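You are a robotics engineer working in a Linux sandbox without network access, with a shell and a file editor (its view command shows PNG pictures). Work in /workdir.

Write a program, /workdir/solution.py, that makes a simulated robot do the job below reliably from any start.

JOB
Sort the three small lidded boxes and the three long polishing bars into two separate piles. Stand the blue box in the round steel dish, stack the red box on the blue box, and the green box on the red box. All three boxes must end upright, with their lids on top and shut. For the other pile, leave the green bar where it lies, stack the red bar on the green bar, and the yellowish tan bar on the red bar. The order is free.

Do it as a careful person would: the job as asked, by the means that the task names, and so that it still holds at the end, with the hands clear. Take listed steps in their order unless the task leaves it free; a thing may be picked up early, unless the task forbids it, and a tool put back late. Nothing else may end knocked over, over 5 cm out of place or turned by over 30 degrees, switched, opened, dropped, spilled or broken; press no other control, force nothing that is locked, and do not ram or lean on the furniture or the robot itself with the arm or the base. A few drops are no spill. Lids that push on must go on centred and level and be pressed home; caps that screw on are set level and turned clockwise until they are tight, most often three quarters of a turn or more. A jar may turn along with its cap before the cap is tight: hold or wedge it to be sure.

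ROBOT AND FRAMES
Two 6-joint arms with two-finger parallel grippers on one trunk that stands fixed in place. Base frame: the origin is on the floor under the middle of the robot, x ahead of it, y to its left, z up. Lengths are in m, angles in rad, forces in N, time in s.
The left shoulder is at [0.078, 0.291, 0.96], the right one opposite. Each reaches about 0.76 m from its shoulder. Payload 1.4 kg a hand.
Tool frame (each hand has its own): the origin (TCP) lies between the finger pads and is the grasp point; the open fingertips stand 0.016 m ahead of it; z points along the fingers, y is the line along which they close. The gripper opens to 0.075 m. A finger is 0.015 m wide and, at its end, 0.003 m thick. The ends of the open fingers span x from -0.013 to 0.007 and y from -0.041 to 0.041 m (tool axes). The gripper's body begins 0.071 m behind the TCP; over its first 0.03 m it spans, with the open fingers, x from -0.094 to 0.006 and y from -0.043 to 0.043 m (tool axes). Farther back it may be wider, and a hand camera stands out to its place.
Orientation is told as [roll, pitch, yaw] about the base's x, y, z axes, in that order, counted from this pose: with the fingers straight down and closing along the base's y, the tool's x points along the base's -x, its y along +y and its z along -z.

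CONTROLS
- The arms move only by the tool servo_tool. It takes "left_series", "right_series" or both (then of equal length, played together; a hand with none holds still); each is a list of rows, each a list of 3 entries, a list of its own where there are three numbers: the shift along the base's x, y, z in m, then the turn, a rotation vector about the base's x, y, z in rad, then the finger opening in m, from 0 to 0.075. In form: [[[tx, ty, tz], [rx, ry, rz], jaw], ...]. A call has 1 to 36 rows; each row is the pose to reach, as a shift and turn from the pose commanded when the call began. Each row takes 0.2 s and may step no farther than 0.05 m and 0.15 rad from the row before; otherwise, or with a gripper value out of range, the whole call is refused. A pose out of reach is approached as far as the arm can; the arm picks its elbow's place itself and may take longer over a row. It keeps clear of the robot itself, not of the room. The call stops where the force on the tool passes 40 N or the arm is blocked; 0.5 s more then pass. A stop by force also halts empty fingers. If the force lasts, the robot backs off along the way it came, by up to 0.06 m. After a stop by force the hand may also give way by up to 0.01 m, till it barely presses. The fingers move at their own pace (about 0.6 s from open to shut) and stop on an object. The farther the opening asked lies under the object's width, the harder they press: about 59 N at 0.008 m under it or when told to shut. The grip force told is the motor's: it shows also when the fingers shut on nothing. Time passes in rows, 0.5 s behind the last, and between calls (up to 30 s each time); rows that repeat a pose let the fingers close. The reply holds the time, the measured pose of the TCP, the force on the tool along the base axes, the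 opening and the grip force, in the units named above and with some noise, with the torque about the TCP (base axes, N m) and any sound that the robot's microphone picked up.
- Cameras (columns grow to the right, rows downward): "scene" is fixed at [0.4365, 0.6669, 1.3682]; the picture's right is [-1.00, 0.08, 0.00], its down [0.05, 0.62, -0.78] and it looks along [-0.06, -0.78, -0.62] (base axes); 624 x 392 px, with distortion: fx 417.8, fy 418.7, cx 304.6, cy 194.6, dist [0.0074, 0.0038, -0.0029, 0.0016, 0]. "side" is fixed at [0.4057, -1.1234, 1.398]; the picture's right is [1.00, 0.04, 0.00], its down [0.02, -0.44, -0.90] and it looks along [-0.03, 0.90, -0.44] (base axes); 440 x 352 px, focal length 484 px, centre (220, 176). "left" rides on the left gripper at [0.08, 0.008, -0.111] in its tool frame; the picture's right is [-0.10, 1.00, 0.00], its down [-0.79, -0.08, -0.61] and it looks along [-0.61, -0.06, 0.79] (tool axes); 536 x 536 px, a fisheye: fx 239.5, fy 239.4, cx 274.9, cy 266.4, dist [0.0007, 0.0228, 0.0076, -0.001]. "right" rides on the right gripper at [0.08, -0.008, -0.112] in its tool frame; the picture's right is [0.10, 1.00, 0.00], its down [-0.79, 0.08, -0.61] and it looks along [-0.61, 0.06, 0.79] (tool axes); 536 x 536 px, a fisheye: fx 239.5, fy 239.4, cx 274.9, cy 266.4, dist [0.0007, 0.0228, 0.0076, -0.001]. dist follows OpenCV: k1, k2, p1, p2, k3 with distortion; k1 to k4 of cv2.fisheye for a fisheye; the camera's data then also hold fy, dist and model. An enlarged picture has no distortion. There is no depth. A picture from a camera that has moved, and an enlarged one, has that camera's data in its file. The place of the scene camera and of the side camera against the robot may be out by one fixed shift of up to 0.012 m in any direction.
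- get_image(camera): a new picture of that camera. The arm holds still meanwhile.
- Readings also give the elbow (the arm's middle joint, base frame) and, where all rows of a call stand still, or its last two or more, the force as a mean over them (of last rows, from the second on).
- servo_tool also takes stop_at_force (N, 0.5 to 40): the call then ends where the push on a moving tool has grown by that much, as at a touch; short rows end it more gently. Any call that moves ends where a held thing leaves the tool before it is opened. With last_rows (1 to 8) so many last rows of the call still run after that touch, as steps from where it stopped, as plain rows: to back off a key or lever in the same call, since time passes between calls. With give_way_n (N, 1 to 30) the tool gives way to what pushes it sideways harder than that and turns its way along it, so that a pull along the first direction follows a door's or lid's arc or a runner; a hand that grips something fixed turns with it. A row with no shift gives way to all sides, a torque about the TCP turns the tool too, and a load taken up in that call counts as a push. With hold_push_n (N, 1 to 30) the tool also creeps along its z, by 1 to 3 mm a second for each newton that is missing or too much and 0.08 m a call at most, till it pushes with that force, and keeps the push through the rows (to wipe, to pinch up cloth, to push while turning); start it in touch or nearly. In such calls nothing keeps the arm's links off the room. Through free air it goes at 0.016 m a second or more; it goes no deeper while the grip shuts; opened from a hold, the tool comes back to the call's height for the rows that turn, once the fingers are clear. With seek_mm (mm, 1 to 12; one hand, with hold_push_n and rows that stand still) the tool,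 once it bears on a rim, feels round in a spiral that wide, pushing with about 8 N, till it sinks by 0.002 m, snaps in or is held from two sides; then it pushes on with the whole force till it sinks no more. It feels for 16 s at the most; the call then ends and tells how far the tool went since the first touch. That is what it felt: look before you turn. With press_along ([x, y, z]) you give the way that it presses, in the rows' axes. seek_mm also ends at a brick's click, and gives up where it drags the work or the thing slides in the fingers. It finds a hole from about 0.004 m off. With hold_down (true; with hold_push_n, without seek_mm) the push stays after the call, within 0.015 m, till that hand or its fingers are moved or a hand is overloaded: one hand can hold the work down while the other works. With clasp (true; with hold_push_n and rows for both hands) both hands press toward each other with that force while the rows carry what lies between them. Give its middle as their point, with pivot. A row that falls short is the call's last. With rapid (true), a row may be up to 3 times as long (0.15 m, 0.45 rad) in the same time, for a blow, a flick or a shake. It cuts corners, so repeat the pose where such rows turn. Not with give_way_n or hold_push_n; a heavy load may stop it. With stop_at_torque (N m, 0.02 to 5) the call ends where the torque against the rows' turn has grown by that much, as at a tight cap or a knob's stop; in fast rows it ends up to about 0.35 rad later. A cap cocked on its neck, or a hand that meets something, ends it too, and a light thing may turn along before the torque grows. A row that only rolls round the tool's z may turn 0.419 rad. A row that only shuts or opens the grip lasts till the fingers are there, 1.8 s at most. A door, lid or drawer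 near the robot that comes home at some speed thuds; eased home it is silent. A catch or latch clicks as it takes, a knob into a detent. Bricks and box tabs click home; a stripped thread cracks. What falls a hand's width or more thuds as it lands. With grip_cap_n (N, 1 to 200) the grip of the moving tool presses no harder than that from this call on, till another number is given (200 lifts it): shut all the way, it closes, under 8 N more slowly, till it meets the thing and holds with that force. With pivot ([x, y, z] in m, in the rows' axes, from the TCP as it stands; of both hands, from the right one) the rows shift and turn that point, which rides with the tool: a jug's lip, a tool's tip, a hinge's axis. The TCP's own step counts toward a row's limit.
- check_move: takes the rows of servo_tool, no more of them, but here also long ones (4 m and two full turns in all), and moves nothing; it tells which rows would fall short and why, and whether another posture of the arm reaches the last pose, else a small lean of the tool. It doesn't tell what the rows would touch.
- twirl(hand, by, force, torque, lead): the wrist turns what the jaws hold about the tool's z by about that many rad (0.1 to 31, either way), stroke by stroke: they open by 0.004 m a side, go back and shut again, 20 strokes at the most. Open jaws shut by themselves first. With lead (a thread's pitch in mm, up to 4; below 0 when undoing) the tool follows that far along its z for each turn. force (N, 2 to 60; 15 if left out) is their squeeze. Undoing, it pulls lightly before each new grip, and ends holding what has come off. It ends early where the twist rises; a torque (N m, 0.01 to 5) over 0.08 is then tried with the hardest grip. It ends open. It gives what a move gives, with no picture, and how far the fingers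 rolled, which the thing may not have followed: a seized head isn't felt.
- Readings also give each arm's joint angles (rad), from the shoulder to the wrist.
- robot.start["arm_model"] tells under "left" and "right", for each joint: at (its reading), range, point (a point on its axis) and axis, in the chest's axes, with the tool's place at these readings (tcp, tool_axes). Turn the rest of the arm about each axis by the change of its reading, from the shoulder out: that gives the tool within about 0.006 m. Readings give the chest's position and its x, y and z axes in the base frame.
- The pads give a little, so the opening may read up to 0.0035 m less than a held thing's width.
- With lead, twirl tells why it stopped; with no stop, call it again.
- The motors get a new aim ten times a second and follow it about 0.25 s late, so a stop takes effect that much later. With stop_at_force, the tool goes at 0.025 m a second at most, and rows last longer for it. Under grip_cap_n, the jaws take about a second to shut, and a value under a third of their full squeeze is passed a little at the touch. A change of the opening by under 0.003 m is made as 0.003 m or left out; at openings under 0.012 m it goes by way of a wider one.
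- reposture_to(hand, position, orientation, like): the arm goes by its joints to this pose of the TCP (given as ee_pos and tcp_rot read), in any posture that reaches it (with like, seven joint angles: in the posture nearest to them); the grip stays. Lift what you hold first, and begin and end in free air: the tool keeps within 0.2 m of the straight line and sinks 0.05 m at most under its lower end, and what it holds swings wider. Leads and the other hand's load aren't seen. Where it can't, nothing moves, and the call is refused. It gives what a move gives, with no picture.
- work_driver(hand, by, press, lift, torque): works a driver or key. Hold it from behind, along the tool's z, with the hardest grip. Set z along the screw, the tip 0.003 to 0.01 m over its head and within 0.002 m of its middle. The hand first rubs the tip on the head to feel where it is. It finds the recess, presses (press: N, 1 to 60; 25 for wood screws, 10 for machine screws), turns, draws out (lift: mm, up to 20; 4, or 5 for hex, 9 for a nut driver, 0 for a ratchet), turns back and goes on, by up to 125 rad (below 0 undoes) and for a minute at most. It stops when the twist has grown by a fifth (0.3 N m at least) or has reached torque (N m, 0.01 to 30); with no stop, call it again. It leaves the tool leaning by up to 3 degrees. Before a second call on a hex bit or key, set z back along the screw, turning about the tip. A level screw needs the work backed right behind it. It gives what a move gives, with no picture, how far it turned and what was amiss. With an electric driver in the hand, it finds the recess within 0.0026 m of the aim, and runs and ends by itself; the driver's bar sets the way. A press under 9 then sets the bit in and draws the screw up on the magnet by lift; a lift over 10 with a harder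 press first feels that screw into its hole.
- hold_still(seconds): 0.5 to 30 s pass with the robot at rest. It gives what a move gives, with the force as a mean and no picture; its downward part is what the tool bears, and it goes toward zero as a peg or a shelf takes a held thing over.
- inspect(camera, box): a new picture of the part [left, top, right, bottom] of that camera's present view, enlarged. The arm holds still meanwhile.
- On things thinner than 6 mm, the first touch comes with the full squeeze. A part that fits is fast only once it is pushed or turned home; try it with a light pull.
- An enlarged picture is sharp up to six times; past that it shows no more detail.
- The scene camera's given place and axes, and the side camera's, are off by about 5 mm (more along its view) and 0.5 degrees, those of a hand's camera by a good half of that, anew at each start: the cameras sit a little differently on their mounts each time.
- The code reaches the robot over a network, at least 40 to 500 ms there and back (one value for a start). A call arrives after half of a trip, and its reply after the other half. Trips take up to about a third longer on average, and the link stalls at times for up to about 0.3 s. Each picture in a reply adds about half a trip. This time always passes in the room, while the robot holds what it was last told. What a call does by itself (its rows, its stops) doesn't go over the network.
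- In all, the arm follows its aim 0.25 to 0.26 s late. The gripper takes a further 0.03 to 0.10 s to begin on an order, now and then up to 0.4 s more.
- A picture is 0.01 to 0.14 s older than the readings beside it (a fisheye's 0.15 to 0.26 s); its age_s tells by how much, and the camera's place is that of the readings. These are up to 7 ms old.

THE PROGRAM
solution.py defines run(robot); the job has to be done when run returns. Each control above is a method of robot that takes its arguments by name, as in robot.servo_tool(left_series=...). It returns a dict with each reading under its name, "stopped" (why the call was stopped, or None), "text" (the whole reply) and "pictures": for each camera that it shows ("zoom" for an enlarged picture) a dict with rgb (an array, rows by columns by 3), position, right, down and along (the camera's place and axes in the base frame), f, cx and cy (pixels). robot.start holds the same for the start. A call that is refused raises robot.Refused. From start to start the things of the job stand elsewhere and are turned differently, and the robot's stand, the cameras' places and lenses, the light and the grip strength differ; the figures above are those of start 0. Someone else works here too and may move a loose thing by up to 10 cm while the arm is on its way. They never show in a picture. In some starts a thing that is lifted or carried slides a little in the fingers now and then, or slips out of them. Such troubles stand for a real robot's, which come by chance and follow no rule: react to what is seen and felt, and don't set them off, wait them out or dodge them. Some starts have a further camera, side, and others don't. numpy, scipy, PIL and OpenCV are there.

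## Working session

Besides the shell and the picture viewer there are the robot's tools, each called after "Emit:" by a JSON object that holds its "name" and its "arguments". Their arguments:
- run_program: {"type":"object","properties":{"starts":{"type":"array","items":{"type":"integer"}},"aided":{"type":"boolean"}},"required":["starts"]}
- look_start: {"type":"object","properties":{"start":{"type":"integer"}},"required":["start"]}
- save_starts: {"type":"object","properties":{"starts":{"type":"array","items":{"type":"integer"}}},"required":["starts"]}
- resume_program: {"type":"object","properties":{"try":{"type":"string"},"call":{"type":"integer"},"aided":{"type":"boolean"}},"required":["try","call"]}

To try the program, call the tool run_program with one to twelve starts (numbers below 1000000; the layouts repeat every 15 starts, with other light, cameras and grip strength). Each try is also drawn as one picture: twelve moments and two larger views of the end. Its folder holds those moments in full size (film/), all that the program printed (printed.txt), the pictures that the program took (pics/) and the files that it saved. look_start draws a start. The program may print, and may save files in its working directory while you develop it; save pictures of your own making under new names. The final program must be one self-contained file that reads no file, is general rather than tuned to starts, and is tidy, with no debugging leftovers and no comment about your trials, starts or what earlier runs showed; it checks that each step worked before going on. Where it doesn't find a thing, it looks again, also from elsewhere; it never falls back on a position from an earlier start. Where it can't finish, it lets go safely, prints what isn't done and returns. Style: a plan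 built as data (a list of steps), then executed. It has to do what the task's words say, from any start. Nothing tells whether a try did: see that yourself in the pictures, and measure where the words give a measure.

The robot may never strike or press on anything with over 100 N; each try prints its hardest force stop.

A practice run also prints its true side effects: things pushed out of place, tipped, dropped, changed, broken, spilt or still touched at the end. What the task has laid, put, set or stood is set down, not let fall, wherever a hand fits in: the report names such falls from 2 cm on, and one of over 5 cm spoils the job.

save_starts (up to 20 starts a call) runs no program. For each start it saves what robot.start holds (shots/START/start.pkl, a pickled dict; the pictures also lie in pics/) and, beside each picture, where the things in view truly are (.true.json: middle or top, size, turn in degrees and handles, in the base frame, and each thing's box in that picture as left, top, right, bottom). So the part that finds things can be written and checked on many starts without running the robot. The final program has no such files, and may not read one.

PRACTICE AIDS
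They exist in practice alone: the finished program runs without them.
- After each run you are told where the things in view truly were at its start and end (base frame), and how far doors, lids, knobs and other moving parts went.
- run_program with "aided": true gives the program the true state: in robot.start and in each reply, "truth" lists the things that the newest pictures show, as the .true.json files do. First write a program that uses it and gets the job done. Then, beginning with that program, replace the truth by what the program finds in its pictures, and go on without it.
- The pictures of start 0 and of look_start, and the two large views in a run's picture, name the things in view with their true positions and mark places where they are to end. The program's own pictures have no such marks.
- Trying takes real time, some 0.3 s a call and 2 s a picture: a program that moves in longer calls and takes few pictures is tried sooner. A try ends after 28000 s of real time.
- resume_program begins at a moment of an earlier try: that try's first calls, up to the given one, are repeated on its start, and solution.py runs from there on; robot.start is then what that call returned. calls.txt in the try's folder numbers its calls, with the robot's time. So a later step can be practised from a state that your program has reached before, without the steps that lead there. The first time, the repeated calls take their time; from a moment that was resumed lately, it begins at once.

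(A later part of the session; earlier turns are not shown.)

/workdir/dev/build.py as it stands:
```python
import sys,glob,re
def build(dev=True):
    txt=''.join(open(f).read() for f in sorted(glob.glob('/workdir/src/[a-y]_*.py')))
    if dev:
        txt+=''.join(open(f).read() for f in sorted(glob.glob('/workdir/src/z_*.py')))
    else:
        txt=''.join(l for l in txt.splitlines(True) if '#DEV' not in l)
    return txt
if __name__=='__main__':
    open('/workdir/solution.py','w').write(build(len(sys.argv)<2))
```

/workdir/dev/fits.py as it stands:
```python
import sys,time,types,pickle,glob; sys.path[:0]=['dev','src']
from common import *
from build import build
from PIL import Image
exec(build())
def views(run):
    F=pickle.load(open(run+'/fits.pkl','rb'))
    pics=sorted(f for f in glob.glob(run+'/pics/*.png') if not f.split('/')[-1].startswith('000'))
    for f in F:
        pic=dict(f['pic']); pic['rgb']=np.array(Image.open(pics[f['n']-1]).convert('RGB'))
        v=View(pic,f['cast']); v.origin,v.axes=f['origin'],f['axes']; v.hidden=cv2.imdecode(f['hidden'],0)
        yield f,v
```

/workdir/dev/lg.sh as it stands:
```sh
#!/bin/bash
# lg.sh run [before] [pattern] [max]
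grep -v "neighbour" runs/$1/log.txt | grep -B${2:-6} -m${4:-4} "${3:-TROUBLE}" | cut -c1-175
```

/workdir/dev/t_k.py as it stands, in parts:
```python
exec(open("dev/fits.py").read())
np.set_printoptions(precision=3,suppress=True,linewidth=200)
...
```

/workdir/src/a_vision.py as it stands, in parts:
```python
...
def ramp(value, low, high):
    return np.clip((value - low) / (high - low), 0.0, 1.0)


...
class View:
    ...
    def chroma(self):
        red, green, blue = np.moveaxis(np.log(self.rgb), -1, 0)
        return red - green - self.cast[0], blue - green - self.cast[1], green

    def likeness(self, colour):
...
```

Emit:
{"name": "run_program", "arguments": {"starts": [23,10,25,4,36,42,43,41,39,30,31,32], "aided": true}}

```text
start 23: the program ran to its end; ended at 539 s after 240 calls; force stops 0; side effects: none; picture: runs/018_start23/film.png
truly, at the start (base frame, m): ring box middle [0.401, -0.015, 0.77], turned 67.0 degrees; steel parts dish middle [0.582, 0.019, 0.781], turned -3.0 degrees; ring box middle [0.456, 0.153, 0.77], turned -23.0 degrees; blue ring box lid middle [0.401, -0.015, 0.791], turned to -0.0 degrees (shut 0.0, open 95.0); ring box middle [0.507, 0.316, 0.77], turned -53.0 degrees; red ring box lid middle [0.456, 0.153, 0.791], turned to -0.0 degrees (shut 0.0, open 95.0); red rouge bar middle [0.43, -0.1, 0.772], turned 90.0 degrees; green compound bar middle [0.554, -0.21, 0.772], turned 31.0 degrees; new tan compound bar middle [0.407, -0.192, 0.772], turned -68.0 degrees; green ring box lid middle [0.507, 0.316, 0.791], turned to -0.0 degrees (shut 0.0, open 95.0); mid-size patterned cast silver ring middle [0.67, 0.278, 0.77], turned 174.0 degrees; small cast silver signet ring middle [0.666, 0.316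, 0.768], turned -119.0 degrees; casting dish middle [0.685, 0.3, 0.769], turned 94.0 degrees; small narrow plain cast silver ring middle [0.704, 0.268, 0.768], turned -27.0 degrees; mid-size cast silver signet ring middle [0.703, 0.301, 0.769], turned 40.0 degrees; large wide plain cast silver ring middle [0.698, 0.333, 0.769], turned 107.0 degrees
truly, at the end (base frame, m): ring box middle [0.582, 0.017, 0.784], turned 78.0 degrees; steel parts dish middle [0.582, 0.019, 0.781], turned -3.0 degrees; ring box middle [0.456, 0.152, 0.77], turned -23.0 degrees; blue ring box lid middle [0.582, 0.017, 0.805], turned to -0.0 degrees (shut 0.0, open 95.0); ring box middle [0.507, 0.316, 0.77], turned -53.0 degrees; red ring box lid middle [0.456, 0.152, 0.791], turned to -0.0 degrees (shut 0.0, open 95.0); red rouge bar middle [0.556, -0.211, 0.796], turned -149.0 degrees; green compound bar middle [0.554, -0.21, 0.772], turned 31.0 degrees; new tan compound bar middle [0.56, -0.215, 0.82], turned -149.0 degrees
truly, parts that move: blue ring box lid turns from 0 (shut) to 95 (open) degrees: -0 at the start, -0 to -0 on the way, -0 at the end; red ring box lid turns from 0 (shut) to 95 (open) degrees: -0 at the start, -0 to -0 on the way, -0 at the end; green ring box lid turns from 0 (shut) to 95 (open) degrees: -0 at the start, -0 to -0 on the way, -0 at the end; sanding spindle turns from 0 (shut) to 360 (open) degrees: 0 at the start, 0 to 0 on the way, 0 at the end; pliers handle turns from 0 (shut) to 35 (open) degrees: 0 at the start, 0 to 0 on the way, 0 at the end
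Stacking the red box: the blue box is not where it was taken to be.
Stacking the blue box: the dish is not where it was taken to be.
Stacking the blue box: the dish is not where it was taken to be.
Stacking the blue box: the dish is not where it was taken to be.
Stacking the blue box: the dish is not where it was taken to be.
Stacking the blue box: the dish is not where it was taken to be.
Not done: the blue box is not known to stand well on the dish.
Not done: the red box is not known to stand well on the blue box.
Not done: the green box is not known to stand well on the red box.
clock 537.0 pictures 84 real 390

start 10: the program ran to its end; ended at 387 s after 237 calls; force stops 0; side effects: none; picture: runs/018_start10/film.png
truly, at the start (base frame, m): ring box middle [0.397, -0.035, 0.77], turned 10.0 degrees; steel parts dish middle [0.58, -0.01, 0.781], turned 90.0 degrees; ring box middle [0.429, 0.072, 0.77], turned 135.0 degrees; blue ring box lid middle [0.397, -0.035, 0.791], turned to -0.0 degrees (shut 0.0, open 95.0); ring box middle [0.485, 0.164, 0.77], turned 59.0 degrees; red ring box lid middle [0.429, 0.072, 0.791], turned to -0.0 degrees (shut 0.0, open 95.0); red rouge bar middle [0.468, -0.154, 0.772], turned -169.0 degrees; green compound bar middle [0.525, -0.178, 0.772], turned 176.0 degrees; new tan compound bar middle [0.374, -0.242, 0.772], turned 172.0 degrees; green ring box lid middle [0.485, 0.164, 0.791], turned to -0.0 degrees (shut 0.0, open 95.0); mid-size patterned cast silver ring middle [0.67, 0.228, 0.77], turned 174.0 degrees; small cast silver signet ring middle [0.666, 0.266, 0.768], turned -119.0 degrees; casting dish middle [0.685, 0.25, 0.769], turned 94.0 degrees; small narrow plain cast silver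 ring middle [0.704, 0.218, 0.768], turned -27.0 degrees
truly, at the end (base frame, m): ring box middle [0.578, -0.01, 0.784], turned 61.0 degrees; steel parts dish middle [0.58, -0.01, 0.781], turned 90.0 degrees; ring box middle [0.582, -0.011, 0.821], turned 61.0 degrees; blue ring box lid middle [0.578, -0.01, 0.805], turned to -0.0 degrees (shut 0.0, open 95.0); ring box middle [0.586, -0.012, 0.858], turned 61.0 degrees; red ring box lid middle [0.582, -0.011, 0.842], turned to -0.0 degrees (shut 0.0, open 95.0); red rouge bar middle [0.525, -0.178, 0.796], turned -4.0 degrees; green compound bar middle [0.525, -0.178, 0.772], turned 176.0 degrees; new tan compound bar middle [0.524, -0.174, 0.82], turned 176.0 degrees
truly, parts that move: blue ring box lid turns from 0 (shut) to 95 (open) degrees: -0 at the start, -0 to -0 on the way, -0 at the end; red ring box lid turns from 0 (shut) to 95 (open) degrees: -0 at the start, -0 to 1.4 on the way, -0 at the end; green ring box lid turns from 0 (shut) to 95 (open) degrees: -0 at the start, -0 to 0.1 on the way, -0 at the end; sanding spindle turns from 0 (shut) to 360 (open) degrees: 0 at the start, 0 to 0 on the way, 0 at the end
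Stacking the blue box: lost sight of the blue box.
clock 386.6 pictures 80 real 327

start 25: the program ran to its end; ended at 380 s after 221 calls; force stops 0; side effects: none; picture: runs/018_start25/film.png
truly, at the start (base frame, m): ring box middle [0.397, -0.035, 0.77], turned 10.0 degrees; steel parts dish middle [0.58, -0.01, 0.781], turned 90.0 degrees; ring box middle [0.429, 0.072, 0.77], turned 135.0 degrees; blue ring box lid middle [0.397, -0.035, 0.791], turned to -0.0 degrees (shut 0.0, open 95.0); ring box middle [0.485, 0.164, 0.77], turned 59.0 degrees; red ring box lid middle [0.429, 0.072, 0.791], turned to -0.0 degrees (shut 0.0, open 95.0); red rouge bar middle [0.468, -0.154, 0.772], turned -169.0 degrees; green compound bar middle [0.525, -0.178, 0.772], turned 176.0 degrees; new tan compound bar middle [0.374, -0.242, 0.772], turned 172.0 degrees; green ring box lid middle [0.485, 0.164, 0.791], turned to -0.0 degrees (shut 0.0, open 95.0)
truly, at the end (base frame, m): ring box middle [0.58, -0.011, 0.784], turned -62.0 degrees; steel parts dish middle [0.58, -0.01, 0.781], turned 90.0 degrees; ring box middle [0.582, -0.01, 0.821], turned 116.0 degrees; blue ring box lid middle [0.58, -0.011, 0.805], turned to -0.0 degrees (shut 0.0, open 95.0); ring box middle [0.583, -0.009, 0.858], turned 55.0 degrees; red ring box lid middle [0.582, -0.01, 0.842], turned to -0.0 degrees (shut 0.0, open 95.0); red rouge bar middle [0.526, -0.182, 0.796], turned -4.0 degrees; green compound bar middle [0.525, -0.178, 0.772], turned 176.0 degrees; new tan compound bar middle [0.525, -0.178, 0.82], turned 175.0 degrees
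truly, parts that move: blue ring box lid turns from 0 (shut) to 95 (open) degrees: -0 at the start, -0 to -0 on the way, -0 at the end; red ring box lid turns from 0 (shut) to 95 (open) degrees: -0 at the start, -0 to -0 on the way, -0 at the end; green ring box lid turns from 0 (shut) to 95 (open) degrees: -0 at the start, -0 to 0.1 on the way, -0 at the end
clock 378.9 pictures 73 real 326

start 4: the program ran to its end; ended at 559 s after 312 calls; force stops 0; side effects: none; picture: runs/018_start4/film.png
truly, at the start (base frame, m): ring box middle [0.343, 0.034, 0.77], turned -59.0 degrees; steel parts dish middle [0.53, 0.125, 0.781], turned -3.0 degrees; ring box middle [0.391, 0.153, 0.77], turned -82.0 degrees; blue ring box lid middle [0.343, 0.034, 0.791], turned to -0.0 degrees (shut 0.0, open 95.0); ring box middle [0.508, 0.266, 0.77], turned 18.0 degrees; red ring box lid middle [0.391, 0.153, 0.791], turned to -0.0 degrees (shut 0.0, open 95.0); red rouge bar middle [0.38, -0.05, 0.772], turned 90.0 degrees; green compound bar middle [0.538, -0.053, 0.772], turned -67.0 degrees; new tan compound bar middle [0.355, -0.115, 0.772], turned 111.0 degrees; green ring box lid middle [0.508, 0.266, 0.791], turned to -0.0 degrees (shut 0.0, open 95.0); mid-size patterned cast silver ring middle [0.62, 0.328, 0.77], turned 174.0 degrees; small cast silver signet ring middle [0.616, 0.366, 0.768], turned -119.0 degrees; casting dish middle [0.635, 0.35, 0.769], turned 94.0 degrees; small narrow plain cast silver ring middle [0.654, 0.318, 0.768], turned -27.0 degrees; mid-size cast silver signet ring middle [0.653, 0.351, 0.769], turned 40.0 degrees; large wide plain cast silver ring middle [0.648, 0.383, 0.769], turned 107.0 degrees
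truly, at the end (base frame, m): ring box middle [0.529, 0.126, 0.784], turned -137.0 degrees; steel parts dish middle [0.53, 0.125, 0.781], turned -3.0 degrees; ring box middle [0.529, 0.124, 0.821], turned -137.0 degrees; blue ring box lid middle [0.529, 0.126, 0.805], turned to -0.0 degrees (shut 0.0, open 95.0); ring box middle [0.53, 0.125, 0.858], turned 43.0 degrees; red ring box lid middle [0.529, 0.125, 0.842], turned to -0.0 degrees (shut 0.0, open 95.0); red rouge bar middle [0.538, -0.054, 0.796], turned 113.0 degrees; green compound bar middle [0.538, -0.053, 0.772], turned -67.0 degrees; new tan compound bar middle [0.539, -0.052, 0.82], turned 114.0 degrees
truly, parts that move: blue ring box lid turns from 0 (shut) to 95 (open) degrees: -0 at the start, -0 to -0 on the way, -0 at the end; red ring box lid turns from 0 (shut) to 95 (open) degrees: -0 at the start, -0 to 0.1 on the way, -0 at the end; green ring box lid turns from 0 (shut) to 95 (open) degrees: -0 at the start, -0 to -0 on the way, -0 at the end; outlet switch turns from -12 (shut) to 12 (open) degrees: 12 at the start, 12 to 12 on the way, 12 at the end; sanding spindle turns from 0 (shut) to 360 (open) degrees: 0 at the start, 0 to 0 on the way, 0 at the end; table drawer slides from 0 (shut) to 330 (open) mm: 92 at the start, 92 to 92 on the way, 92 at the end
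Checking the piles: the tan bar is not where it was taken to be.
Stacking the tan bar: the red bar is not where it was taken to be.
Stacking the red bar: the green bar is not where it was taken to be.
Stacking the red bar: the green bar is not where it was taken to be.
Stacking the red bar: the green bar is not where it was taken to be.
Stacking the red bar: the green bar is not where it was taken to be.
Stacking the red bar: the green bar is not where it was taken to be.
Not done: the red bar is not known to stand well on the green bar.
Not done: the tan bar is not known to stand well on the red bar.
clock 558.4 pictures 111 real 428

start 36: the program ran to its end; ended at 309 s after 212 calls; force stops 0; side effects: none; picture: runs/018_start36/film.png
truly, at the start (base frame, m): ring box middle [0.289, 0.074, 0.77], turned -1.0 degrees; steel parts dish middle [0.448, 0.087, 0.781], turned -137.0 degrees; ring box middle [0.334, 0.256, 0.77], turned -54.0 degrees; blue ring box lid middle [0.289, 0.074, 0.791], turned to -0.0 degrees (shut 0.0, open 95.0); ring box middle [0.447, 0.272, 0.77], turned 116.0 degrees; red ring box lid middle [0.334, 0.256, 0.791], turned to -0.0 degrees (shut 0.0, open 95.0); red rouge bar middle [0.42, -0.126, 0.772], turned 127.0 degrees; green compound bar middle [0.498, -0.048, 0.772], turned -89.0 degrees; new tan compound bar middle [0.288, -0.227, 0.772], turned 53.0 degrees; green ring box lid middle [0.447, 0.272, 0.791], turned to -0.0 degrees (shut 0.0, open 95.0); mid-size patterned cast silver ring middle [0.57, 0.328, 0.77], turned 174.0 degrees; small cast silver signet ring middle [0.566, 0.366, 0.768], turned -119.0 degrees; casting dish middle [0.585, 0.35, 0.769], turned 94.0 degrees; small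 narrow plain cast silver ring middle [0.604, 0.318, 0.768], turned -27.0 degrees; mid-size cast silver signet ring middle [0.603, 0.351, 0.769], turned 40.0 degrees; large wide plain cast silver ring middle [0.598, 0.383, 0.769], turned 107.0 degrees
truly, at the end (base frame, m): ring box middle [0.449, 0.091, 0.784], turned 0.0 degrees; steel parts dish middle [0.448, 0.087, 0.781], turned -137.0 degrees; ring box middle [0.452, 0.091, 0.821], turned -91.0 degrees; blue ring box lid middle [0.449, 0.09, 0.805], turned to -0.0 degrees (shut 0.0, open 95.0); ring box middle [0.452, 0.091, 0.858], turned 89.0 degrees; red ring box lid middle [0.451, 0.091, 0.842], turned to -0.0 degrees (shut 0.0, open 95.0); red rouge bar middle [0.496, -0.048, 0.796], turned 91.0 degrees; green compound bar middle [0.498, -0.048, 0.772], turned -89.0 degrees; new tan compound bar middle [0.499, -0.047, 0.82], turned 91.0 degrees
truly, parts that move: blue ring box lid turns from 0 (shut) to 95 (open) degrees: -0 at the start, -0 to -0 on the way, -0 at the end; red ring box lid turns from 0 (shut) to 95 (open) degrees: -0 at the start, -0 to 0.1 on the way, -0 at the end; green ring box lid turns from 0 (shut) to 95 (open) degrees: -0 at the start, -0 to -0 on the way, -0 at the end; sanding spindle turns from 0 (shut) to 360 (open) degrees: 0 at the start, 0 to 0 on the way, 0 at the end; outlet switch turns from -12 (shut) to 12 (open) degrees: 12 at the start, 12 to 12 on the way, 12 at the end
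clock 308.6 pictures 74 real 267

start 42: the program ran to its end; ended at 393 s after 213 calls; force stops 0; side effects: none; picture: runs/018_start42/film.png
truly, at the start (base frame, m): ring box middle [0.407, 0.002, 0.77], turned -164.0 degrees; steel parts dish middle [0.58, 0.04, 0.781], turned 90.0 degrees; ring box middle [0.438, 0.087, 0.77], turned 145.0 degrees; blue ring box lid middle [0.407, 0.002, 0.791], turned to -0.0 degrees (shut 0.0, open 95.0); ring box middle [0.482, 0.314, 0.77], turned 54.0 degrees; red ring box lid middle [0.438, 0.087, 0.791], turned to -0.0 degrees (shut 0.0, open 95.0); red rouge bar middle [0.423, -0.11, 0.772], turned -67.0 degrees; green compound bar middle [0.555, -0.112, 0.772], turned -95.0 degrees; new tan compound bar middle [0.466, -0.308, 0.772], turned -73.0 degrees; green ring box lid middle [0.482, 0.314, 0.791], turned to -0.0 degrees (shut 0.0, open 95.0); mid-size patterned cast silver ring middle [0.67, 0.278, 0.77], turned 174.0 degrees
truly, at the end (base frame, m): ring box middle [0.58, 0.041, 0.784], turned 133.0 degrees; steel parts dish middle [0.58, 0.04, 0.781], turned 90.0 degrees; ring box middle [0.58, 0.04, 0.821], turned 43.0 degrees; blue ring box lid middle [0.581, 0.041, 0.805], turned to -0.0 degrees (shut 0.0, open 95.0); ring box middle [0.584, 0.038, 0.858], turned 42.0 degrees; red ring box lid middle [0.581, 0.039, 0.842], turned to -0.0 degrees (shut 0.0, open 95.0); red rouge bar middle [0.555, -0.113, 0.796], turned -96.0 degrees; green compound bar middle [0.555, -0.112, 0.772], turned -95.0 degrees; new tan compound bar middle [0.555, -0.114, 0.82], turned -96.0 degrees
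truly, parts that move: blue ring box lid turns from 0 (shut) to 95 (open) degrees: -0 at the start, -0 to -0 on the way, -0 at the end; red ring box lid turns from 0 (shut) to 95 (open) degrees: -0 at the start, -0 to -0 on the way, -0 at the end; green ring box lid turns from 0 (shut) to 95 (open) degrees: -0 at the start, -0 to -0 on the way, -0 at the end; sanding spindle turns from 0 (shut) to 360 (open) degrees: 0 at the start, 0 to 0 on the way, 0 at the end
clock 392.6 pictures 74 real 304

start 43: the program ran to its end; ended at 338 s after 207 calls; force stops 0; side effects: none; picture: runs/018_start43/film.png
truly, at the start (base frame, m): ring box middle [0.298, -0.04, 0.77], turned -145.0 degrees; steel parts dish middle [0.48, -0.01, 0.781], turned 90.0 degrees; ring box middle [0.321, 0.14, 0.77], turned -80.0 degrees; blue ring box lid middle [0.298, -0.04, 0.791], turned to -0.0 degrees (shut 0.0, open 95.0); ring box middle [0.396, 0.226, 0.77], turned -133.0 degrees; red ring box lid middle [0.321, 0.14, 0.791], turned to -0.0 degrees (shut 0.0, open 95.0); red rouge bar middle [0.356, -0.148, 0.772], turned 1.0 degrees; green compound bar middle [0.478, -0.22, 0.772], turned -112.0 degrees; new tan compound bar middle [0.399, -0.358, 0.772], turned -132.0 degrees; green ring box lid middle [0.396, 0.226, 0.791], turned to -0.0 degrees (shut 0.0, open 95.0); mid-size patterned cast silver ring middle [0.57, 0.228, 0.77], turned 174.0 degrees; small cast silver signet ring middle [0.566, 0.266, 0.768], turned -119.0 degrees; small narrow plain cast silver ring middle [0.604, 0.218, 0.768], turned -27.0 degrees; casting dish middle [0.585, 0.25, 0.769], turned 94.0 degrees; mid-size cast silver signet ring middle [0.603, 0.251, 0.769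], turned 40.0 degrees; red polishing mop middle [0.665, 0.056, 0.769], turned 90.0 degrees
truly, at the end (base frame, m): ring box middle [0.48, -0.012, 0.784], turned 89.0 degrees; steel parts dish middle [0.48, -0.01, 0.781], turned 90.0 degrees; ring box middle [0.479, -0.014, 0.821], turned 179.0 degrees; blue ring box lid middle [0.48, -0.012, 0.805], turned to -0.0 degrees (shut 0.0, open 95.0); ring box middle [0.479, -0.015, 0.858], turned -91.0 degrees; red ring box lid middle [0.479, -0.014, 0.842], turned to -0.0 degrees (shut 0.0, open 95.0); red rouge bar middle [0.477, -0.22, 0.796], turned -111.0 degrees; green compound bar middle [0.478, -0.22, 0.772], turned -112.0 degrees; new tan compound bar middle [0.474, -0.221, 0.82], turned -112.0 degrees
truly, parts that move: blue ring box lid turns from 0 (shut) to 95 (open) degrees: -0 at the start, -0 to -0 on the way, -0 at the end; red ring box lid turns from 0 (shut) to 95 (open) degrees: -0 at the start, -0 to -0 on the way, -0 at the end; green ring box lid turns from 0 (shut) to 95 (open) degrees: -0 at the start, -0 to -0 on the way, -0 at the end; sanding spindle turns from 0 (shut) to 360 (open) degrees: 0 at the start, 0 to 0 on the way, 0 at the end
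Stacking the green box: lost sight of the green box.
clock 337.6 pictures 76 real 300

start 41: the program ran to its end; ended at 289 s after 186 calls; force stops 0; side effects: none; picture: runs/018_start41/film.png
truly, at the start (base frame, m): ring box middle [0.356, -0.039, 0.77], turned -126.0 degrees; steel parts dish middle [0.52, 0.002, 0.781], turned -173.0 degrees; ring box middle [0.377, 0.046, 0.77], turned -72.0 degrees; blue ring box lid middle [0.356, -0.039, 0.791], turned to -0.0 degrees (shut 0.0, open 95.0); ring box middle [0.415, 0.25, 0.77], turned -43.0 degrees; red ring box lid middle [0.377, 0.046, 0.791], turned to -0.0 degrees (shut 0.0, open 95.0); red rouge bar middle [0.405, -0.153, 0.772], turned 95.0 degrees; green compound bar middle [0.495, -0.245, 0.772], turned -167.0 degrees; new tan compound bar middle [0.402, -0.243, 0.772], turned -158.0 degrees; green ring box lid middle [0.415, 0.25, 0.791], turned to -0.0 degrees (shut 0.0, open 95.0); mid-size patterned cast silver ring middle [0.62, 0.228, 0.77], turned 174.0 degrees; small cast silver signet ring middle [0.616, 0.266, 0.768], turned -119.0 degrees; casting dish middle [0.635, 0.25, 0.769], turned 94.0 degrees; small narrow plain cast silver ring middle [0.654, 0.218, 0.768], turned -27.0 degrees; mid-size cast silver signet ring middle [0.653, 0.251, 0.769], turned 40.0 degrees; large wide plain cast silver ring middle [0.648, 0.283, 0.769], turned 107.0 degrees
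truly, at the end (base frame, m): ring box middle [0.522, 0.002, 0.784], turned -137.0 degrees; steel parts dish middle [0.52, 0.002, 0.781], turned -173.0 degrees; ring box middle [0.525, 0.006, 0.821], turned -47.0 degrees; blue ring box lid middle [0.522, 0.002, 0.805], turned to -0.0 degrees (shut 0.0, open 95.0); ring box middle [0.525, 0.007, 0.858], turned -138.0 degrees; red ring box lid middle [0.525, 0.006, 0.842], turned to -0.0 degrees (shut 0.0, open 95.0); red rouge bar middle [0.498, -0.244, 0.796], turned -167.0 degrees; green compound bar middle [0.495, -0.245, 0.772], turned -167.0 degrees; new tan compound bar middle [0.495, -0.243, 0.82], turned -167.0 degrees
truly, parts that move: blue ring box lid turns from 0 (shut) to 95 (open) degrees: -0 at the start, -0 to -0 on the way, -0 at the end; red ring box lid turns from 0 (shut) to 95 (open) degrees: -0 at the start, -0 to -0 on the way, -0 at the end; green ring box lid turns from 0 (shut) to 95 (open) degrees: -0 at the start, -0 to -0 on the way, -0 at the end; sanding spindle turns from 0 (shut) to 360 (open) degrees: 0 at the start, 0 to 0 on the way, 0 at the end
clock 288.3 pictures 67 real 253

start 39: the program ran to its end; ended at 313 s after 197 calls; force stops 0; side effects: none; picture: runs/018_start39/film.png
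truly, at the start (base frame, m): ring box middle [0.297, -0.115, 0.77], turned -86.0 degrees; steel parts dish middle [0.48, -0.01, 0.781], turned 90.0 degrees; ring box middle [0.353, 0.029, 0.77], turned 90.0 degrees; blue ring box lid middle [0.297, -0.115, 0.791], turned to -0.0 degrees (shut 0.0, open 95.0); ring box middle [0.411, 0.218, 0.77], turned -140.0 degrees; red ring box lid middle [0.353, 0.029, 0.791], turned to -0.0 degrees (shut 0.0, open 95.0); red rouge bar middle [0.296, -0.225, 0.772], turned 150.0 degrees; green compound bar middle [0.48, -0.216, 0.772], turned -110.0 degrees; new tan compound bar middle [0.307, -0.383, 0.772], turned 55.0 degrees; green ring box lid middle [0.411, 0.218, 0.791], turned to -0.0 degrees (shut 0.0, open 95.0); mid-size patterned cast silver ring middle [0.57, 0.228, 0.77], turned 174.0 degrees; small cast silver signet ring middle [0.566, 0.266, 0.768], turned -119.0 degrees; small narrow plain cast silver ring middle [0.604, 0.218, 0.768], turned -27.0 degrees; casting dish middle [0.585, 0.25, 0.769], turned 94.0 degrees; mid-size cast silver signet ring middle [0.603, 0.251, 0.769], turned 40.0 degrees; red polishing mop middle [0.665, 0.056, 0.769], turned 90.0 degrees
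truly, at the end (base frame, m): ring box middle [0.481, -0.009, 0.784], turned -166.0 degrees; steel parts dish middle [0.48, -0.01, 0.781], turned 90.0 degrees; ring box middle [0.483, -0.01, 0.821], turned 104.0 degrees; blue ring box lid middle [0.481, -0.009, 0.805], turned to -0.0 degrees (shut 0.0, open 95.0); ring box middle [0.485, -0.012, 0.858], turned -76.0 degrees; red ring box lid middle [0.483, -0.01, 0.842], turned to -0.0 degrees (shut 0.0, open 95.0); red rouge bar middle [0.478, -0.216, 0.796], turned 69.0 degrees; green compound bar middle [0.48, -0.216, 0.772], turned -110.0 degrees; new tan compound bar middle [0.475, -0.218, 0.82], turned 69.0 degrees
truly, parts that move: blue ring box lid turns from 0 (shut) to 95 (open) degrees: -0 at the start, -0 to 0.1 on the way, -0 at the end; red ring box lid turns from 0 (shut) to 95 (open) degrees: -0 at the start, -0 to -0 on the way, -0 at the end; green ring box lid turns from 0 (shut) to 95 (open) degrees: -0 at the start, -0 to -0 on the way, -0 at the end; sanding spindle turns from 0 (shut) to 360 (open) degrees: 0 at the start, 0 to 0 on the way, 0 at the end
clock 312.7 pictures 74 real 274

start 30: the program ran to its end; ended at 297 s after 191 calls; force stops 0; side effects: none; picture: runs/018_start30/film.png
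truly, at the start (base frame, m): ring box middle [0.409, 0.021, 0.77], turned 159.0 degrees; steel parts dish middle [0.579, 0.063, 0.781], turned 5.0 degrees; ring box middle [0.424, 0.109, 0.77], turned -23.0 degrees; blue ring box lid middle [0.409, 0.021, 0.791], turned to -0.0 degrees (shut 0.0, open 95.0); ring box middle [0.523, 0.28, 0.77], turned -85.0 degrees; red ring box lid middle [0.424, 0.109, 0.791], turned to -0.0 degrees (shut 0.0, open 95.0); red rouge bar middle [0.414, -0.073, 0.772], turned 73.0 degrees; green compound bar middle [0.571, -0.155, 0.772], turned 140.0 degrees; new tan compound bar middle [0.418, -0.336, 0.772], turned -43.0 degrees; green ring box lid middle [0.523, 0.28, 0.791], turned to -0.0 degrees (shut 0.0, open 95.0)
truly, at the end (base frame, m): ring box middle [0.577, 0.066, 0.784], turned -132.0 degrees; steel parts dish middle [0.579, 0.063, 0.781], turned 5.0 degrees; ring box middle [0.579, 0.062, 0.821], turned 49.0 degrees; blue ring box lid middle [0.577, 0.066, 0.805], turned to -0.0 degrees (shut 0.0, open 95.0); ring box middle [0.583, 0.059, 0.858], turned -132.0 degrees; red ring box lid middle [0.579, 0.062, 0.842], turned to -0.0 degrees (shut 0.0, open 95.0); red rouge bar middle [0.571, -0.157, 0.796], turned 140.0 degrees; green compound bar middle [0.571, -0.155, 0.772], turned 140.0 degrees; new tan compound bar middle [0.573, -0.155, 0.82], turned -40.0 degrees
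truly, parts that move: blue ring box lid turns from 0 (shut) to 95 (open) degrees: -0 at the start, -0 to -0 on the way, -0 at the end; red ring box lid turns from 0 (shut) to 95 (open) degrees: -0 at the start, -0 to -0 on the way, -0 at the end; green ring box lid turns from 0 (shut) to 95 (open) degrees: -0 at the start, -0 to 0.1 on the way, -0 at the end; sanding spindle turns from 0 (shut) to 360 (open) degrees: 0 at the start, 0 to 0 on the way, 0 at the end
clock 297.0 pictures 69 real 253

start 31: the program ran to its end; ended at 318 s after 216 calls; force stops 0; side effects: none; picture: runs/018_start31/film.png
truly, at the start (base frame, m): ring box middle [0.347, 0.046, 0.77], turned -124.0 degrees; steel parts dish middle [0.53, 0.09, 0.781], turned 90.0 degrees; ring box middle [0.369, 0.145, 0.77], turned 56.0 degrees; blue ring box lid middle [0.347, 0.046, 0.791], turned to -0.0 degrees (shut 0.0, open 95.0); ring box middle [0.42, 0.311, 0.77], turned -26.0 degrees; red ring box lid middle [0.369, 0.145, 0.791], turned to -0.0 degrees (shut 0.0, open 95.0); red rouge bar middle [0.374, -0.135, 0.772], turned -70.0 degrees; green compound bar middle [0.513, -0.043, 0.772], turned -79.0 degrees; new tan compound bar middle [0.519, -0.127, 0.772], turned -79.0 degrees; green ring box lid middle [0.42, 0.311, 0.791], turned to -0.0 degrees (shut 0.0, open 95.0); motor cord middle [0.641, -0.412, 0.782]; mid-size patterned cast silver ring middle [0.62, 0.328, 0.77], turned 174.0 degrees; small cast silver signet ring middle [0.616, 0.366, 0.768], turned -119.0 degrees
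truly, at the end (base frame, m): ring box middle [0.529, 0.092, 0.784], turned -135.0 degrees; steel parts dish middle [0.53, 0.09, 0.781], turned 90.0 degrees; ring box middle [0.531, 0.09, 0.821], turned 44.0 degrees; blue ring box lid middle [0.529, 0.092, 0.805], turned to -0.0 degrees (shut 0.0, open 95.0); ring box middle [0.531, 0.091, 0.858], turned -136.0 degrees; red ring box lid middle [0.531, 0.09, 0.842], turned to -0.0 degrees (shut 0.0, open 95.0); red rouge bar middle [0.511, -0.045, 0.796], turned -79.0 degrees; green compound bar middle [0.513, -0.043, 0.772], turned -79.0 degrees; new tan compound bar middle [0.51, -0.044, 0.82], turned -78.0 degrees
truly, parts that move: blue ring box lid turns from 0 (shut) to 95 (open) degrees: -0 at the start, -0 to -0 on the way, -0 at the end; red ring box lid turns from 0 (shut) to 95 (open) degrees: -0 at the start, -0 to 0.1 on the way, -0 at the end; green ring box lid turns from 0 (shut) to 95 (open) degrees: -0 at the start, -0 to -0 on the way, -0 at the end; outlet switch turns from -12 (shut) to 12 (open) degrees: 12 at the start, 12 to 12 on the way, 12 at the end; sanding spindle turns from 0 (shut) to 360 (open) degrees: 0 at the start, 0 to 0 on the way, 0 at the end
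clock 317.1 pictures 75 real 274

start 32: the program ran to its end; ended at 371 s after 222 calls; force stops 0; side effects: none; picture: runs/018_start32/film.png
truly, at the start (base frame, m): ring box middle [0.353, -0.036, 0.77], turned 162.0 degrees; steel parts dish middle [0.53, 0.04, 0.781], turned 90.0 degrees; ring box middle [0.409, 0.093, 0.77], turned 162.0 degrees; blue ring box lid middle [0.353, -0.036, 0.791], turned to -0.0 degrees (shut 0.0, open 95.0); ring box middle [0.525, 0.289, 0.77], turned 178.0 degrees; red ring box lid middle [0.409, 0.093, 0.791], turned to -0.0 degrees (shut 0.0, open 95.0); red rouge bar middle [0.384, -0.229, 0.772], turned 25.0 degrees; green compound bar middle [0.509, -0.168, 0.772], turned 117.0 degrees; new tan compound bar middle [0.473, -0.282, 0.772], turned 163.0 degrees; green ring box lid middle [0.525, 0.289, 0.791], turned to -0.0 degrees (shut 0.0, open 95.0); mid-size patterned cast silver ring middle [0.62, 0.278, 0.77], turned 174.0 degrees; small cast silver signet ring middle [0.616, 0.316, 0.768], turned -119.0 degrees; small narrow plain cast silver ring middle [0.654, 0.268, 0.768], turned -27.0 degrees; casting dish middle [0.635, 0.3, 0.769], turned 94.0 degrees; mid-size cast silver signet ring middle [0.653, 0.301, 0.769], turned 40.0 degrees; red polishing mop middle [0.715, 0.106, 0.769], turned 90.0 degrees
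truly, at the end (base frame, m): ring box middle [0.531, 0.037, 0.784], turned 120.0 degrees; steel parts dish middle [0.53, 0.04, 0.781], turned 90.0 degrees; ring box middle [0.534, 0.037, 0.821], turned -150.0 degrees; blue ring box lid middle [0.532, 0.037, 0.805], turned to -0.0 degrees (shut 0.0, open 95.0); ring box middle [0.533, 0.036, 0.858], turned 30.0 degrees; red ring box lid middle [0.533, 0.037, 0.842], turned to -0.0 degrees (shut 0.0, open 95.0); red rouge bar middle [0.507, -0.17, 0.796], turned 117.0 degrees; green compound bar middle [0.509, -0.168, 0.772], turned 117.0 degrees; new tan compound bar middle [0.507, -0.17, 0.82], turned 116.0 degrees
truly, parts that move: blue ring box lid turns from 0 (shut) to 95 (open) degrees: -0 at the start, -0 to -0 on the way, -0 at the end; red ring box lid turns from 0 (shut) to 95 (open) degrees: -0 at the start, -0 to -0 on the way, -0 at the end; green ring box lid turns from 0 (shut) to 95 (open) degrees: -0 at the start, -0 to -0 on the way, -0 at the end; sanding spindle turns from 0 (shut) to 360 (open) degrees: 0 at the start, 0 to 0 on the way, 0 at the end; table drawer slides from 0 (shut) to 330 (open) mm: 92 at the start, 92 to 92 on the way, 92 at the end
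clock 370.4 pictures 77 real 300
```

```bash
cd /workdir; dev/lg.sh 018_start23 12 TROUBLE 2; echo; dev/lg.sh 018_start4 9 TROUBLE 1; grep -h "check" runs/018_*/log.txt | cut -c1-120
```

```text
[320 #54] measure red box [0.4518 0.1456] yaw 64 q 1.00 share 1.00 lean [-1.3 -3.4  1.1] sag 0.6 err [-4.2 -7.4  0. ] yaw -2.6
[320 #54]   off [-0.4  0.  -1.7] [-0.6 -0.1 -0.7]
[325 #55] hold red box q 0.99 ends 1.00 change(tool) [ 0.4 -0.5  0.1] [-0.6 -2.8 -0.3] y -0.2 err [-4.5 -7.1  1.3] tilt 2.4 true (4, 0.0)
[325 #55] travel left [0.579 0.006 0.877] merit 0.000 cruise 0.870
[328 #56] hold red box q 1.00 ends 1.00 change(tool) [ 0.2  0.1 -0. ] [-0.2 -0.2 -0.3] y -0.1 err [-4.7 -7.3  0.7] tilt 2.7 true (4, -0.0)
[332 #57] hold red box q 0.99 ends 1.00 change(tool) [-0.1 -0.1  0.2] [ 0.2 -0.2  0.3] y -0.2 err [-3.  -9.4  4.2] tilt 2.1 true (1, -0.0)
[337 #58] hold red box q 1.00 ends 1.00 change(tool) [-0.   0.1 -0. ] [-0.4  0.3 -0.5] y -0.1 err [ 0.  -7.3  8.1] tilt 1.0 true (2, -0.0)
[342 #59] locate blue box [((0.32), ([0.597, 0.008])), ((0.03), ([ 0.657, -0.011])), ((0.0), ([ 0.668, -0.049]))]
[342 #60] hold red box q 0.99 ends 1.00 change(tool) [-0.  -0.1 -0. ] [0.3 0.  0.2] y -0.2 err [ 1.4 -8.1 10.4] tilt 0.2 true (4, 0.0)
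[342 #60] measure failed blue box 0.4845360824742268 0.8083333333333333 0.9981533121086302 0.007372463417052444
[342 #61] hold red box q 1.00 ends 1.00 change(tool) [-0.   0.   0.1] [ 0.1 -0.   0. ] y -0.2 err [ 1.5 -8.1 10.4] tilt 0.3 true (4, 0.0)
[342 #61] measure failed blue box 0.23333333333333334 1.0 0.9998469104897163 0.007866169473454976
[342 #61] TROUBLE the blue box is not where it was taken to be
[342 #61] travel left [0.45  0.142 0.842] merit 0.000 cruise 0.882
[370 #61] travel left [0.132 0.56  0.97 ] merit 0.000 cruise 0.910
[381 #62] survey blue box [((0.58), ([0.559, 0.02 ])), ((0.31), ([0.542, 0.024])), ((0.08), ([0.657, 0.435]))]
[381 #62] travel left [0.582 0.005 0.881] merit 0.000 cruise 0.927
[399 #63] locate dish [((0.32), ([ 0.736, -0.134])), ((0.18), ([0.725, 0.114])), ((0.02), ([ 0.493, -0.017]))]
[399 #64] measure failed dish 0.2828282828282828 0.825 0.9993001711205979 -0.003272180948912462
[399 #65] measure failed dish 0.4166666666666667 0.8 0.9998995762568302 0.005672991752113554
[399 #65] TROUBLE the dish is not where it was taken to be

[326 #76] measure green box [0.5326 0.1268] yaw 45 q 0.94 share 1.00 lean [-3.1 -2.   1.3] sag 3.9 err [2.6 1.8 0. ] yaw 1.6
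[326 #76] placed green box [1.9 2. ]
[326 #76] travel left [0.132 0.56  0.97 ] merit 0.000 cruise 0.951
[337 #77] check green box [((0.83), ([-16.,  -2.,  -5.]))]
[337 #77] check tan bar [((0.34), ([-17.,  37.,   1.]))]
[337 #77] travel right [ 0.525 -0.102  0.92 ] merit 0.000 cruise 0.946
[348 #78] locate tan bar [((0.94), ([ 0.544, -0.053])), ((0.14), ([ 0.598, -0.034])), ((0.09), ([ 0.613, -0.004]))]
[348 #79] measure failed tan bar 1.0 0.925 0.9999784262689865 0.046857799063387495
[348 #80] measure failed tan bar 0.23333333333333334 1.0 0.9999992832278157 -0.0007781708353066241
[348 #80] TROUBLE the tan bar is not where it was taken to be
[387 #79] check green box [((0.8), ([-8.,  9., -4.]))]
[387 #79] check tan bar [((0.92), ([-13.,   9.,   3.]))]
[537 #83] check tan bar [((0.97), ([-10.,  -5.,   1.]))]
[379 #72] check green box [((0.94), ([ 8., -8., -6.]))]
[379 #72] check tan bar [((0.91), ([ 7.,  3., -0.]))]
[297 #68] check green box [((0.64), ([ 6.,  0., -3.]))]
[297 #68] check tan bar [((0.95), ([ 9., -4.,  1.]))]
[317 #74] check green box [((0.82), ([-16.,   8.,  -6.]))]
[317 #74] check tan bar [((0.9), ([-9., 13., -0.]))]
[326 #72] check green box [((0.72), ([ -5., -30.,  -1.]))]
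[338 #74] check tan bar [((0.89), ([ -7., -37.,   3.]))]
[309 #73] check green box [((0.71), ([-11.,  -2.,  -2.]))]
[309 #73] check tan bar [((0.86), ([-9., -1.,  2.]))]
[313 #73] check green box [((0.95), ([-22.,  -9.,  -4.]))]
[313 #73] check tan bar [((0.91), ([-17.,  -8.,   2.]))]
[337 #77] check green box [((0.83), ([-16.,  -2.,  -5.]))]
[337 #77] check tan bar [((0.34), ([-17.,  37.,   1.]))]
[558 #110] check green box [((0.84), ([-16.,  -2.,  -4.]))]
[288 #66] check green box [((0.85), ([ 2., -5., -3.]))]
[288 #66] check tan bar [((0.93), ([  7., -12.,   2.]))]
[366 #71] check green box [((0.98), ([-27.,  -1.,  -5.]))]
[379 #73] check tan bar [((0.72), ([-23.,  -2.,   1.]))]
[338 #75] check green box [((0.8), ([-4.,  9., -2.]))]
[338 #75] check tan bar [((0.85), ([-0.,  8.,  1.]))]
```

```bash
cd /workdir; ls runs/018_start23/fit_06[045]*; python dev/mont.py view/m1.png 3 0.6 runs/018_start23/fit_060_*blue.jpg runs/018_start23/fit_061_*blue.jpg runs/018_start23/fit_064_*.jpg runs/018_start23/fit_065_*.jpg runs/018_start23/pics/059_left.png runs/018_start23/pics/063_left.png; cat dev/mont.py; ls runs/018_start23/pics | sed -n 60,70p
```

```text
runs/018_start23/fit_060_86_red.jpg
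runs/018_start23/fit_060_87_blue.jpg
runs/018_start23/fit_064_95_bright.jpg
runs/018_start23/fit_065_96_bright.jpg
import sys
from PIL import Image, ImageDraw
def mont(files,out,cols,scale=1.0):
    ims=[Image.open(f).convert('RGB') for f in files]
    w=max(i.width for i in ims);h=max(i.height for i in ims)
    w=int(w*scale);h=int(h*scale)
    rows=(len(ims)+cols-1)//cols
    M=Image.new('RGB',(w*cols,h*rows))
    for k,(i,f) in enumerate(zip(ims,files)):
        i=i.resize((int(i.width*scale),int(i.height*scale)),Image.LANCZOS)
        ImageDraw.Draw(i).text((3,3),f[-40:],fill=(255,255,0))
        M.paste(i,((k%cols)*w,(k//cols)*h))
    M.save(out)
if __name__=='__main__':
    mont(sys.argv[4:],sys.argv[1],int(sys.argv[2]),float(sys.argv[3]))
093_right.png
094_zoom.json
094_zoom.png
101_zoom.json
101_zoom.png
106_zoom.json
106_zoom.png
109_right.json
109_right.png
110_zoom.json
110_zoom.pngTraceback (most recent call last):
  File "/workdir/dev/mont.py", line 15, in <module>
    mont(sys.argv[4:],sys.argv[1],int(sys.argv[2]),float(sys.argv[3]))
    ~~~~^^^^^^^^^^^^^^^^^^^^^^^^^^^^^^^^^^^^^^^^^^^^^^^^^^^^^^^^^^^^^^
  File "/workdir/dev/mont.py", line 4, in mont
    ims=[Image.open(f).convert('RGB') for f in files]
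         ~~~~~~~~~~^^^
    fp = builtins.open(filename, "rb")
FileNotFoundError: [Errno 2] No such file or directory: 'runs/018_start23/pics/059_left.png'
```

```bash
cd /workdir; cat > dev/pic.py <<'E'
import sys,glob
run=sys.argv[1]
pics=sorted(f for f in glob.glob(f'runs/{run}/pics/*.png') if not f.split('/')[-1].startswith('000'))
print(' '.join(pics[int(n)-1] for n in sys.argv[2:]))
E
python dev/mont.py view/m1.png 3 0.7 runs/018_start23/fit_060_*blue.jpg runs/018_start23/fit_061_*blue.jpg runs/018_start23/fit_064_*.jpg runs/018_start23/fit_065_*.jpg $(python dev/pic.py 018_start23 59 63)
```

```text
(no output)
```

View /workdir/view/m1.png

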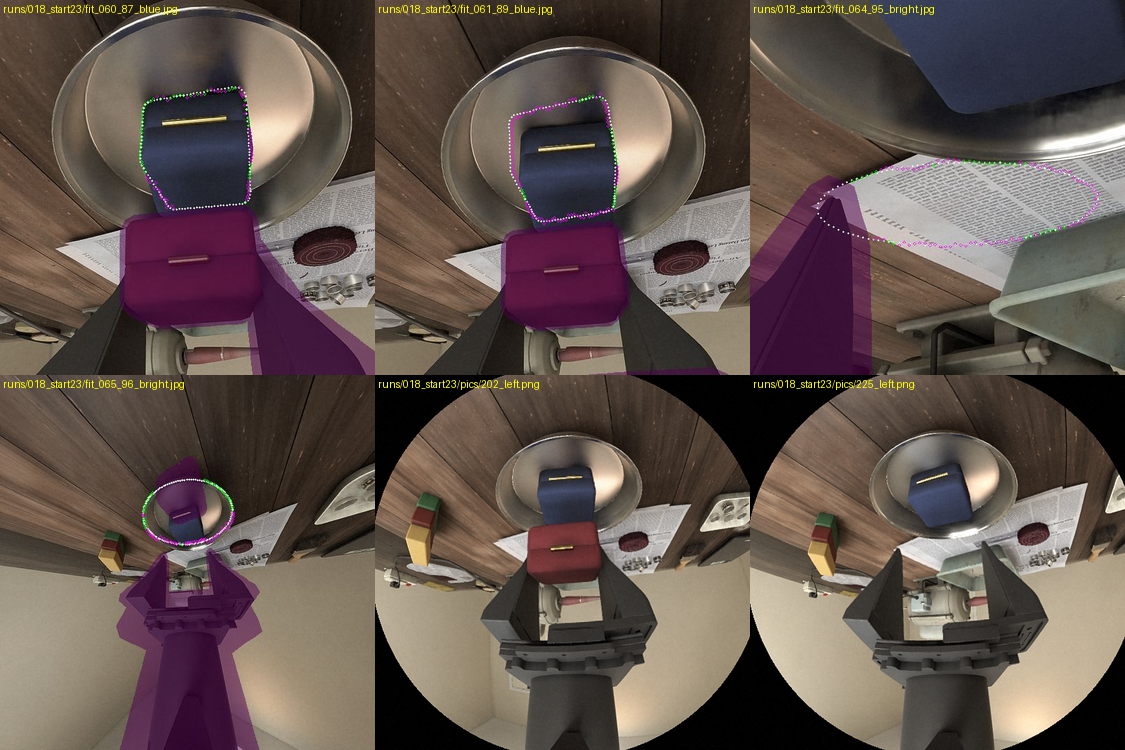

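```bash
cd /workdir; grep "neighbour tan bar\|measure tan bar" runs/018_start4/log.txt | tail -6 | cut -c1-150; grep "neighbour tan bar\|measure tan bar" runs/018_start43/log.txt | tail -3 | cut -c1-150;  cat > /tmp/a.py <<'E'
exec(open('dev/fits.py').read())
out=[]
for f,v in views('runs/018_start23'):
    if f['n']==60 and f['colour']=='blue':
        u,vv,l=v.chroma(); w=0.87*u+vv
        g=lambda m,a,b:np.repeat(np.uint8(255*ramp(np.nan_to_num(m),a,b))[...,None],3,2)
        out=[v.picture['rgb'],g(v.likeness('blue'),0,1),g(w,-0.1,0.6),g(vv-u,-0.3,1.0),g(l,3,5.5)]
        print(v.cast); 
        for y in range(90,330,12): print(y,(w[y,280]).round(2),(vv-u)[y,280].round(2),l[y,280].round(2))
Image.fromarray(np.concatenate([o[40:340,150:420] for o in out],1)).save('view/m2.png')
E
python /tmp/a.py
```

```text
[101 #23] measure tan bar [ 0.3595 -0.1152] yaw 17 q 1.00 share 1.00 lean [ 0.6 -2.3 -0.8] sag 2.8 err [ 4.5 -0.2  0. ] yaw -3.9
[105 #24] measure tan bar [ 0.3596 -0.1162] yaw 17 q 1.00 share 1.00 lean [ 0.6 -2.2 -0.8] sag 3.2 err [ 4.6 -1.2  0. ] yaw -4.1
[109 #25] measure tan bar [ 0.3596 -0.1141] yaw 17 q 1.00 share 1.00 lean [ 0.5 -1.9 -0.8] sag 4.1 err [4.6 0.9 0. ] yaw -3.8
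[147 #36] measure tan bar [ 0.5425 -0.0526] yaw 20 q 1.00 share 1.00 lean [ 0.7 -2.6 -0.9] sag 2.1 err [ 3.5 -0.6  0. ] yaw -4.3
[170 #38]   neighbour tan bar [((0.95), ([ 0.545, -0.052])), ((0.32), ([ 0.599, -0.025]))]
[212 #50]   neighbour tan bar [((0.66), ([ 0.525, -0.102]))]
[97 #21] measure tan bar [ 0.4007 -0.3617] yaw 137 q 1.00 share 1.00 lean [ 1.3 -1.1 -0.5] sag -0.1 err [ 1.7 -3.7  0. ] yaw -0.6
[99 #22] measure tan bar [ 0.4011 -0.3598] yaw 137 q 0.97 share 1.00 lean [ 1.1 -0.4 -0.4] sag 0.9 err [ 2.1 -1.8  0. ] yaw -0.5
[128 #29] measure tan bar [ 0.4775 -0.2215] yaw 158 q 1.00 share 1.00 lean [ 1.4 -1.6 -0.5] sag -1.3 err [ 3.5 -0.5  0. ] yaw 0.1
(np.float32(0.02366303), np.float32(-0.043791384))
90 0.03 -0.16 4.34
102 0.1 -0.02 4.23
114 0.08 -0.02 4.19
126 0.1 -0.1 4.12
138 0.13 0.24 3.46
150 0.19 0.27 3.72
162 0.15 0.31 3.88
174 -0.35 -0.5 5.02
186 0.16 0.32 3.86
198 0.2 0.44 4.02
210 0.21 0.49 4.26
222 0.24 0.46 4.13
234 0.21 0.43 4.02
246 0.23 0.36 3.84
258 0.19 0.36 3.8
270 0.22 0.33 3.77
282 0.23 0.31 3.72
294 0.15 0.35 3.74
306 0.57 -0.36 3.71
318 0.66 -0.62 3.94
```

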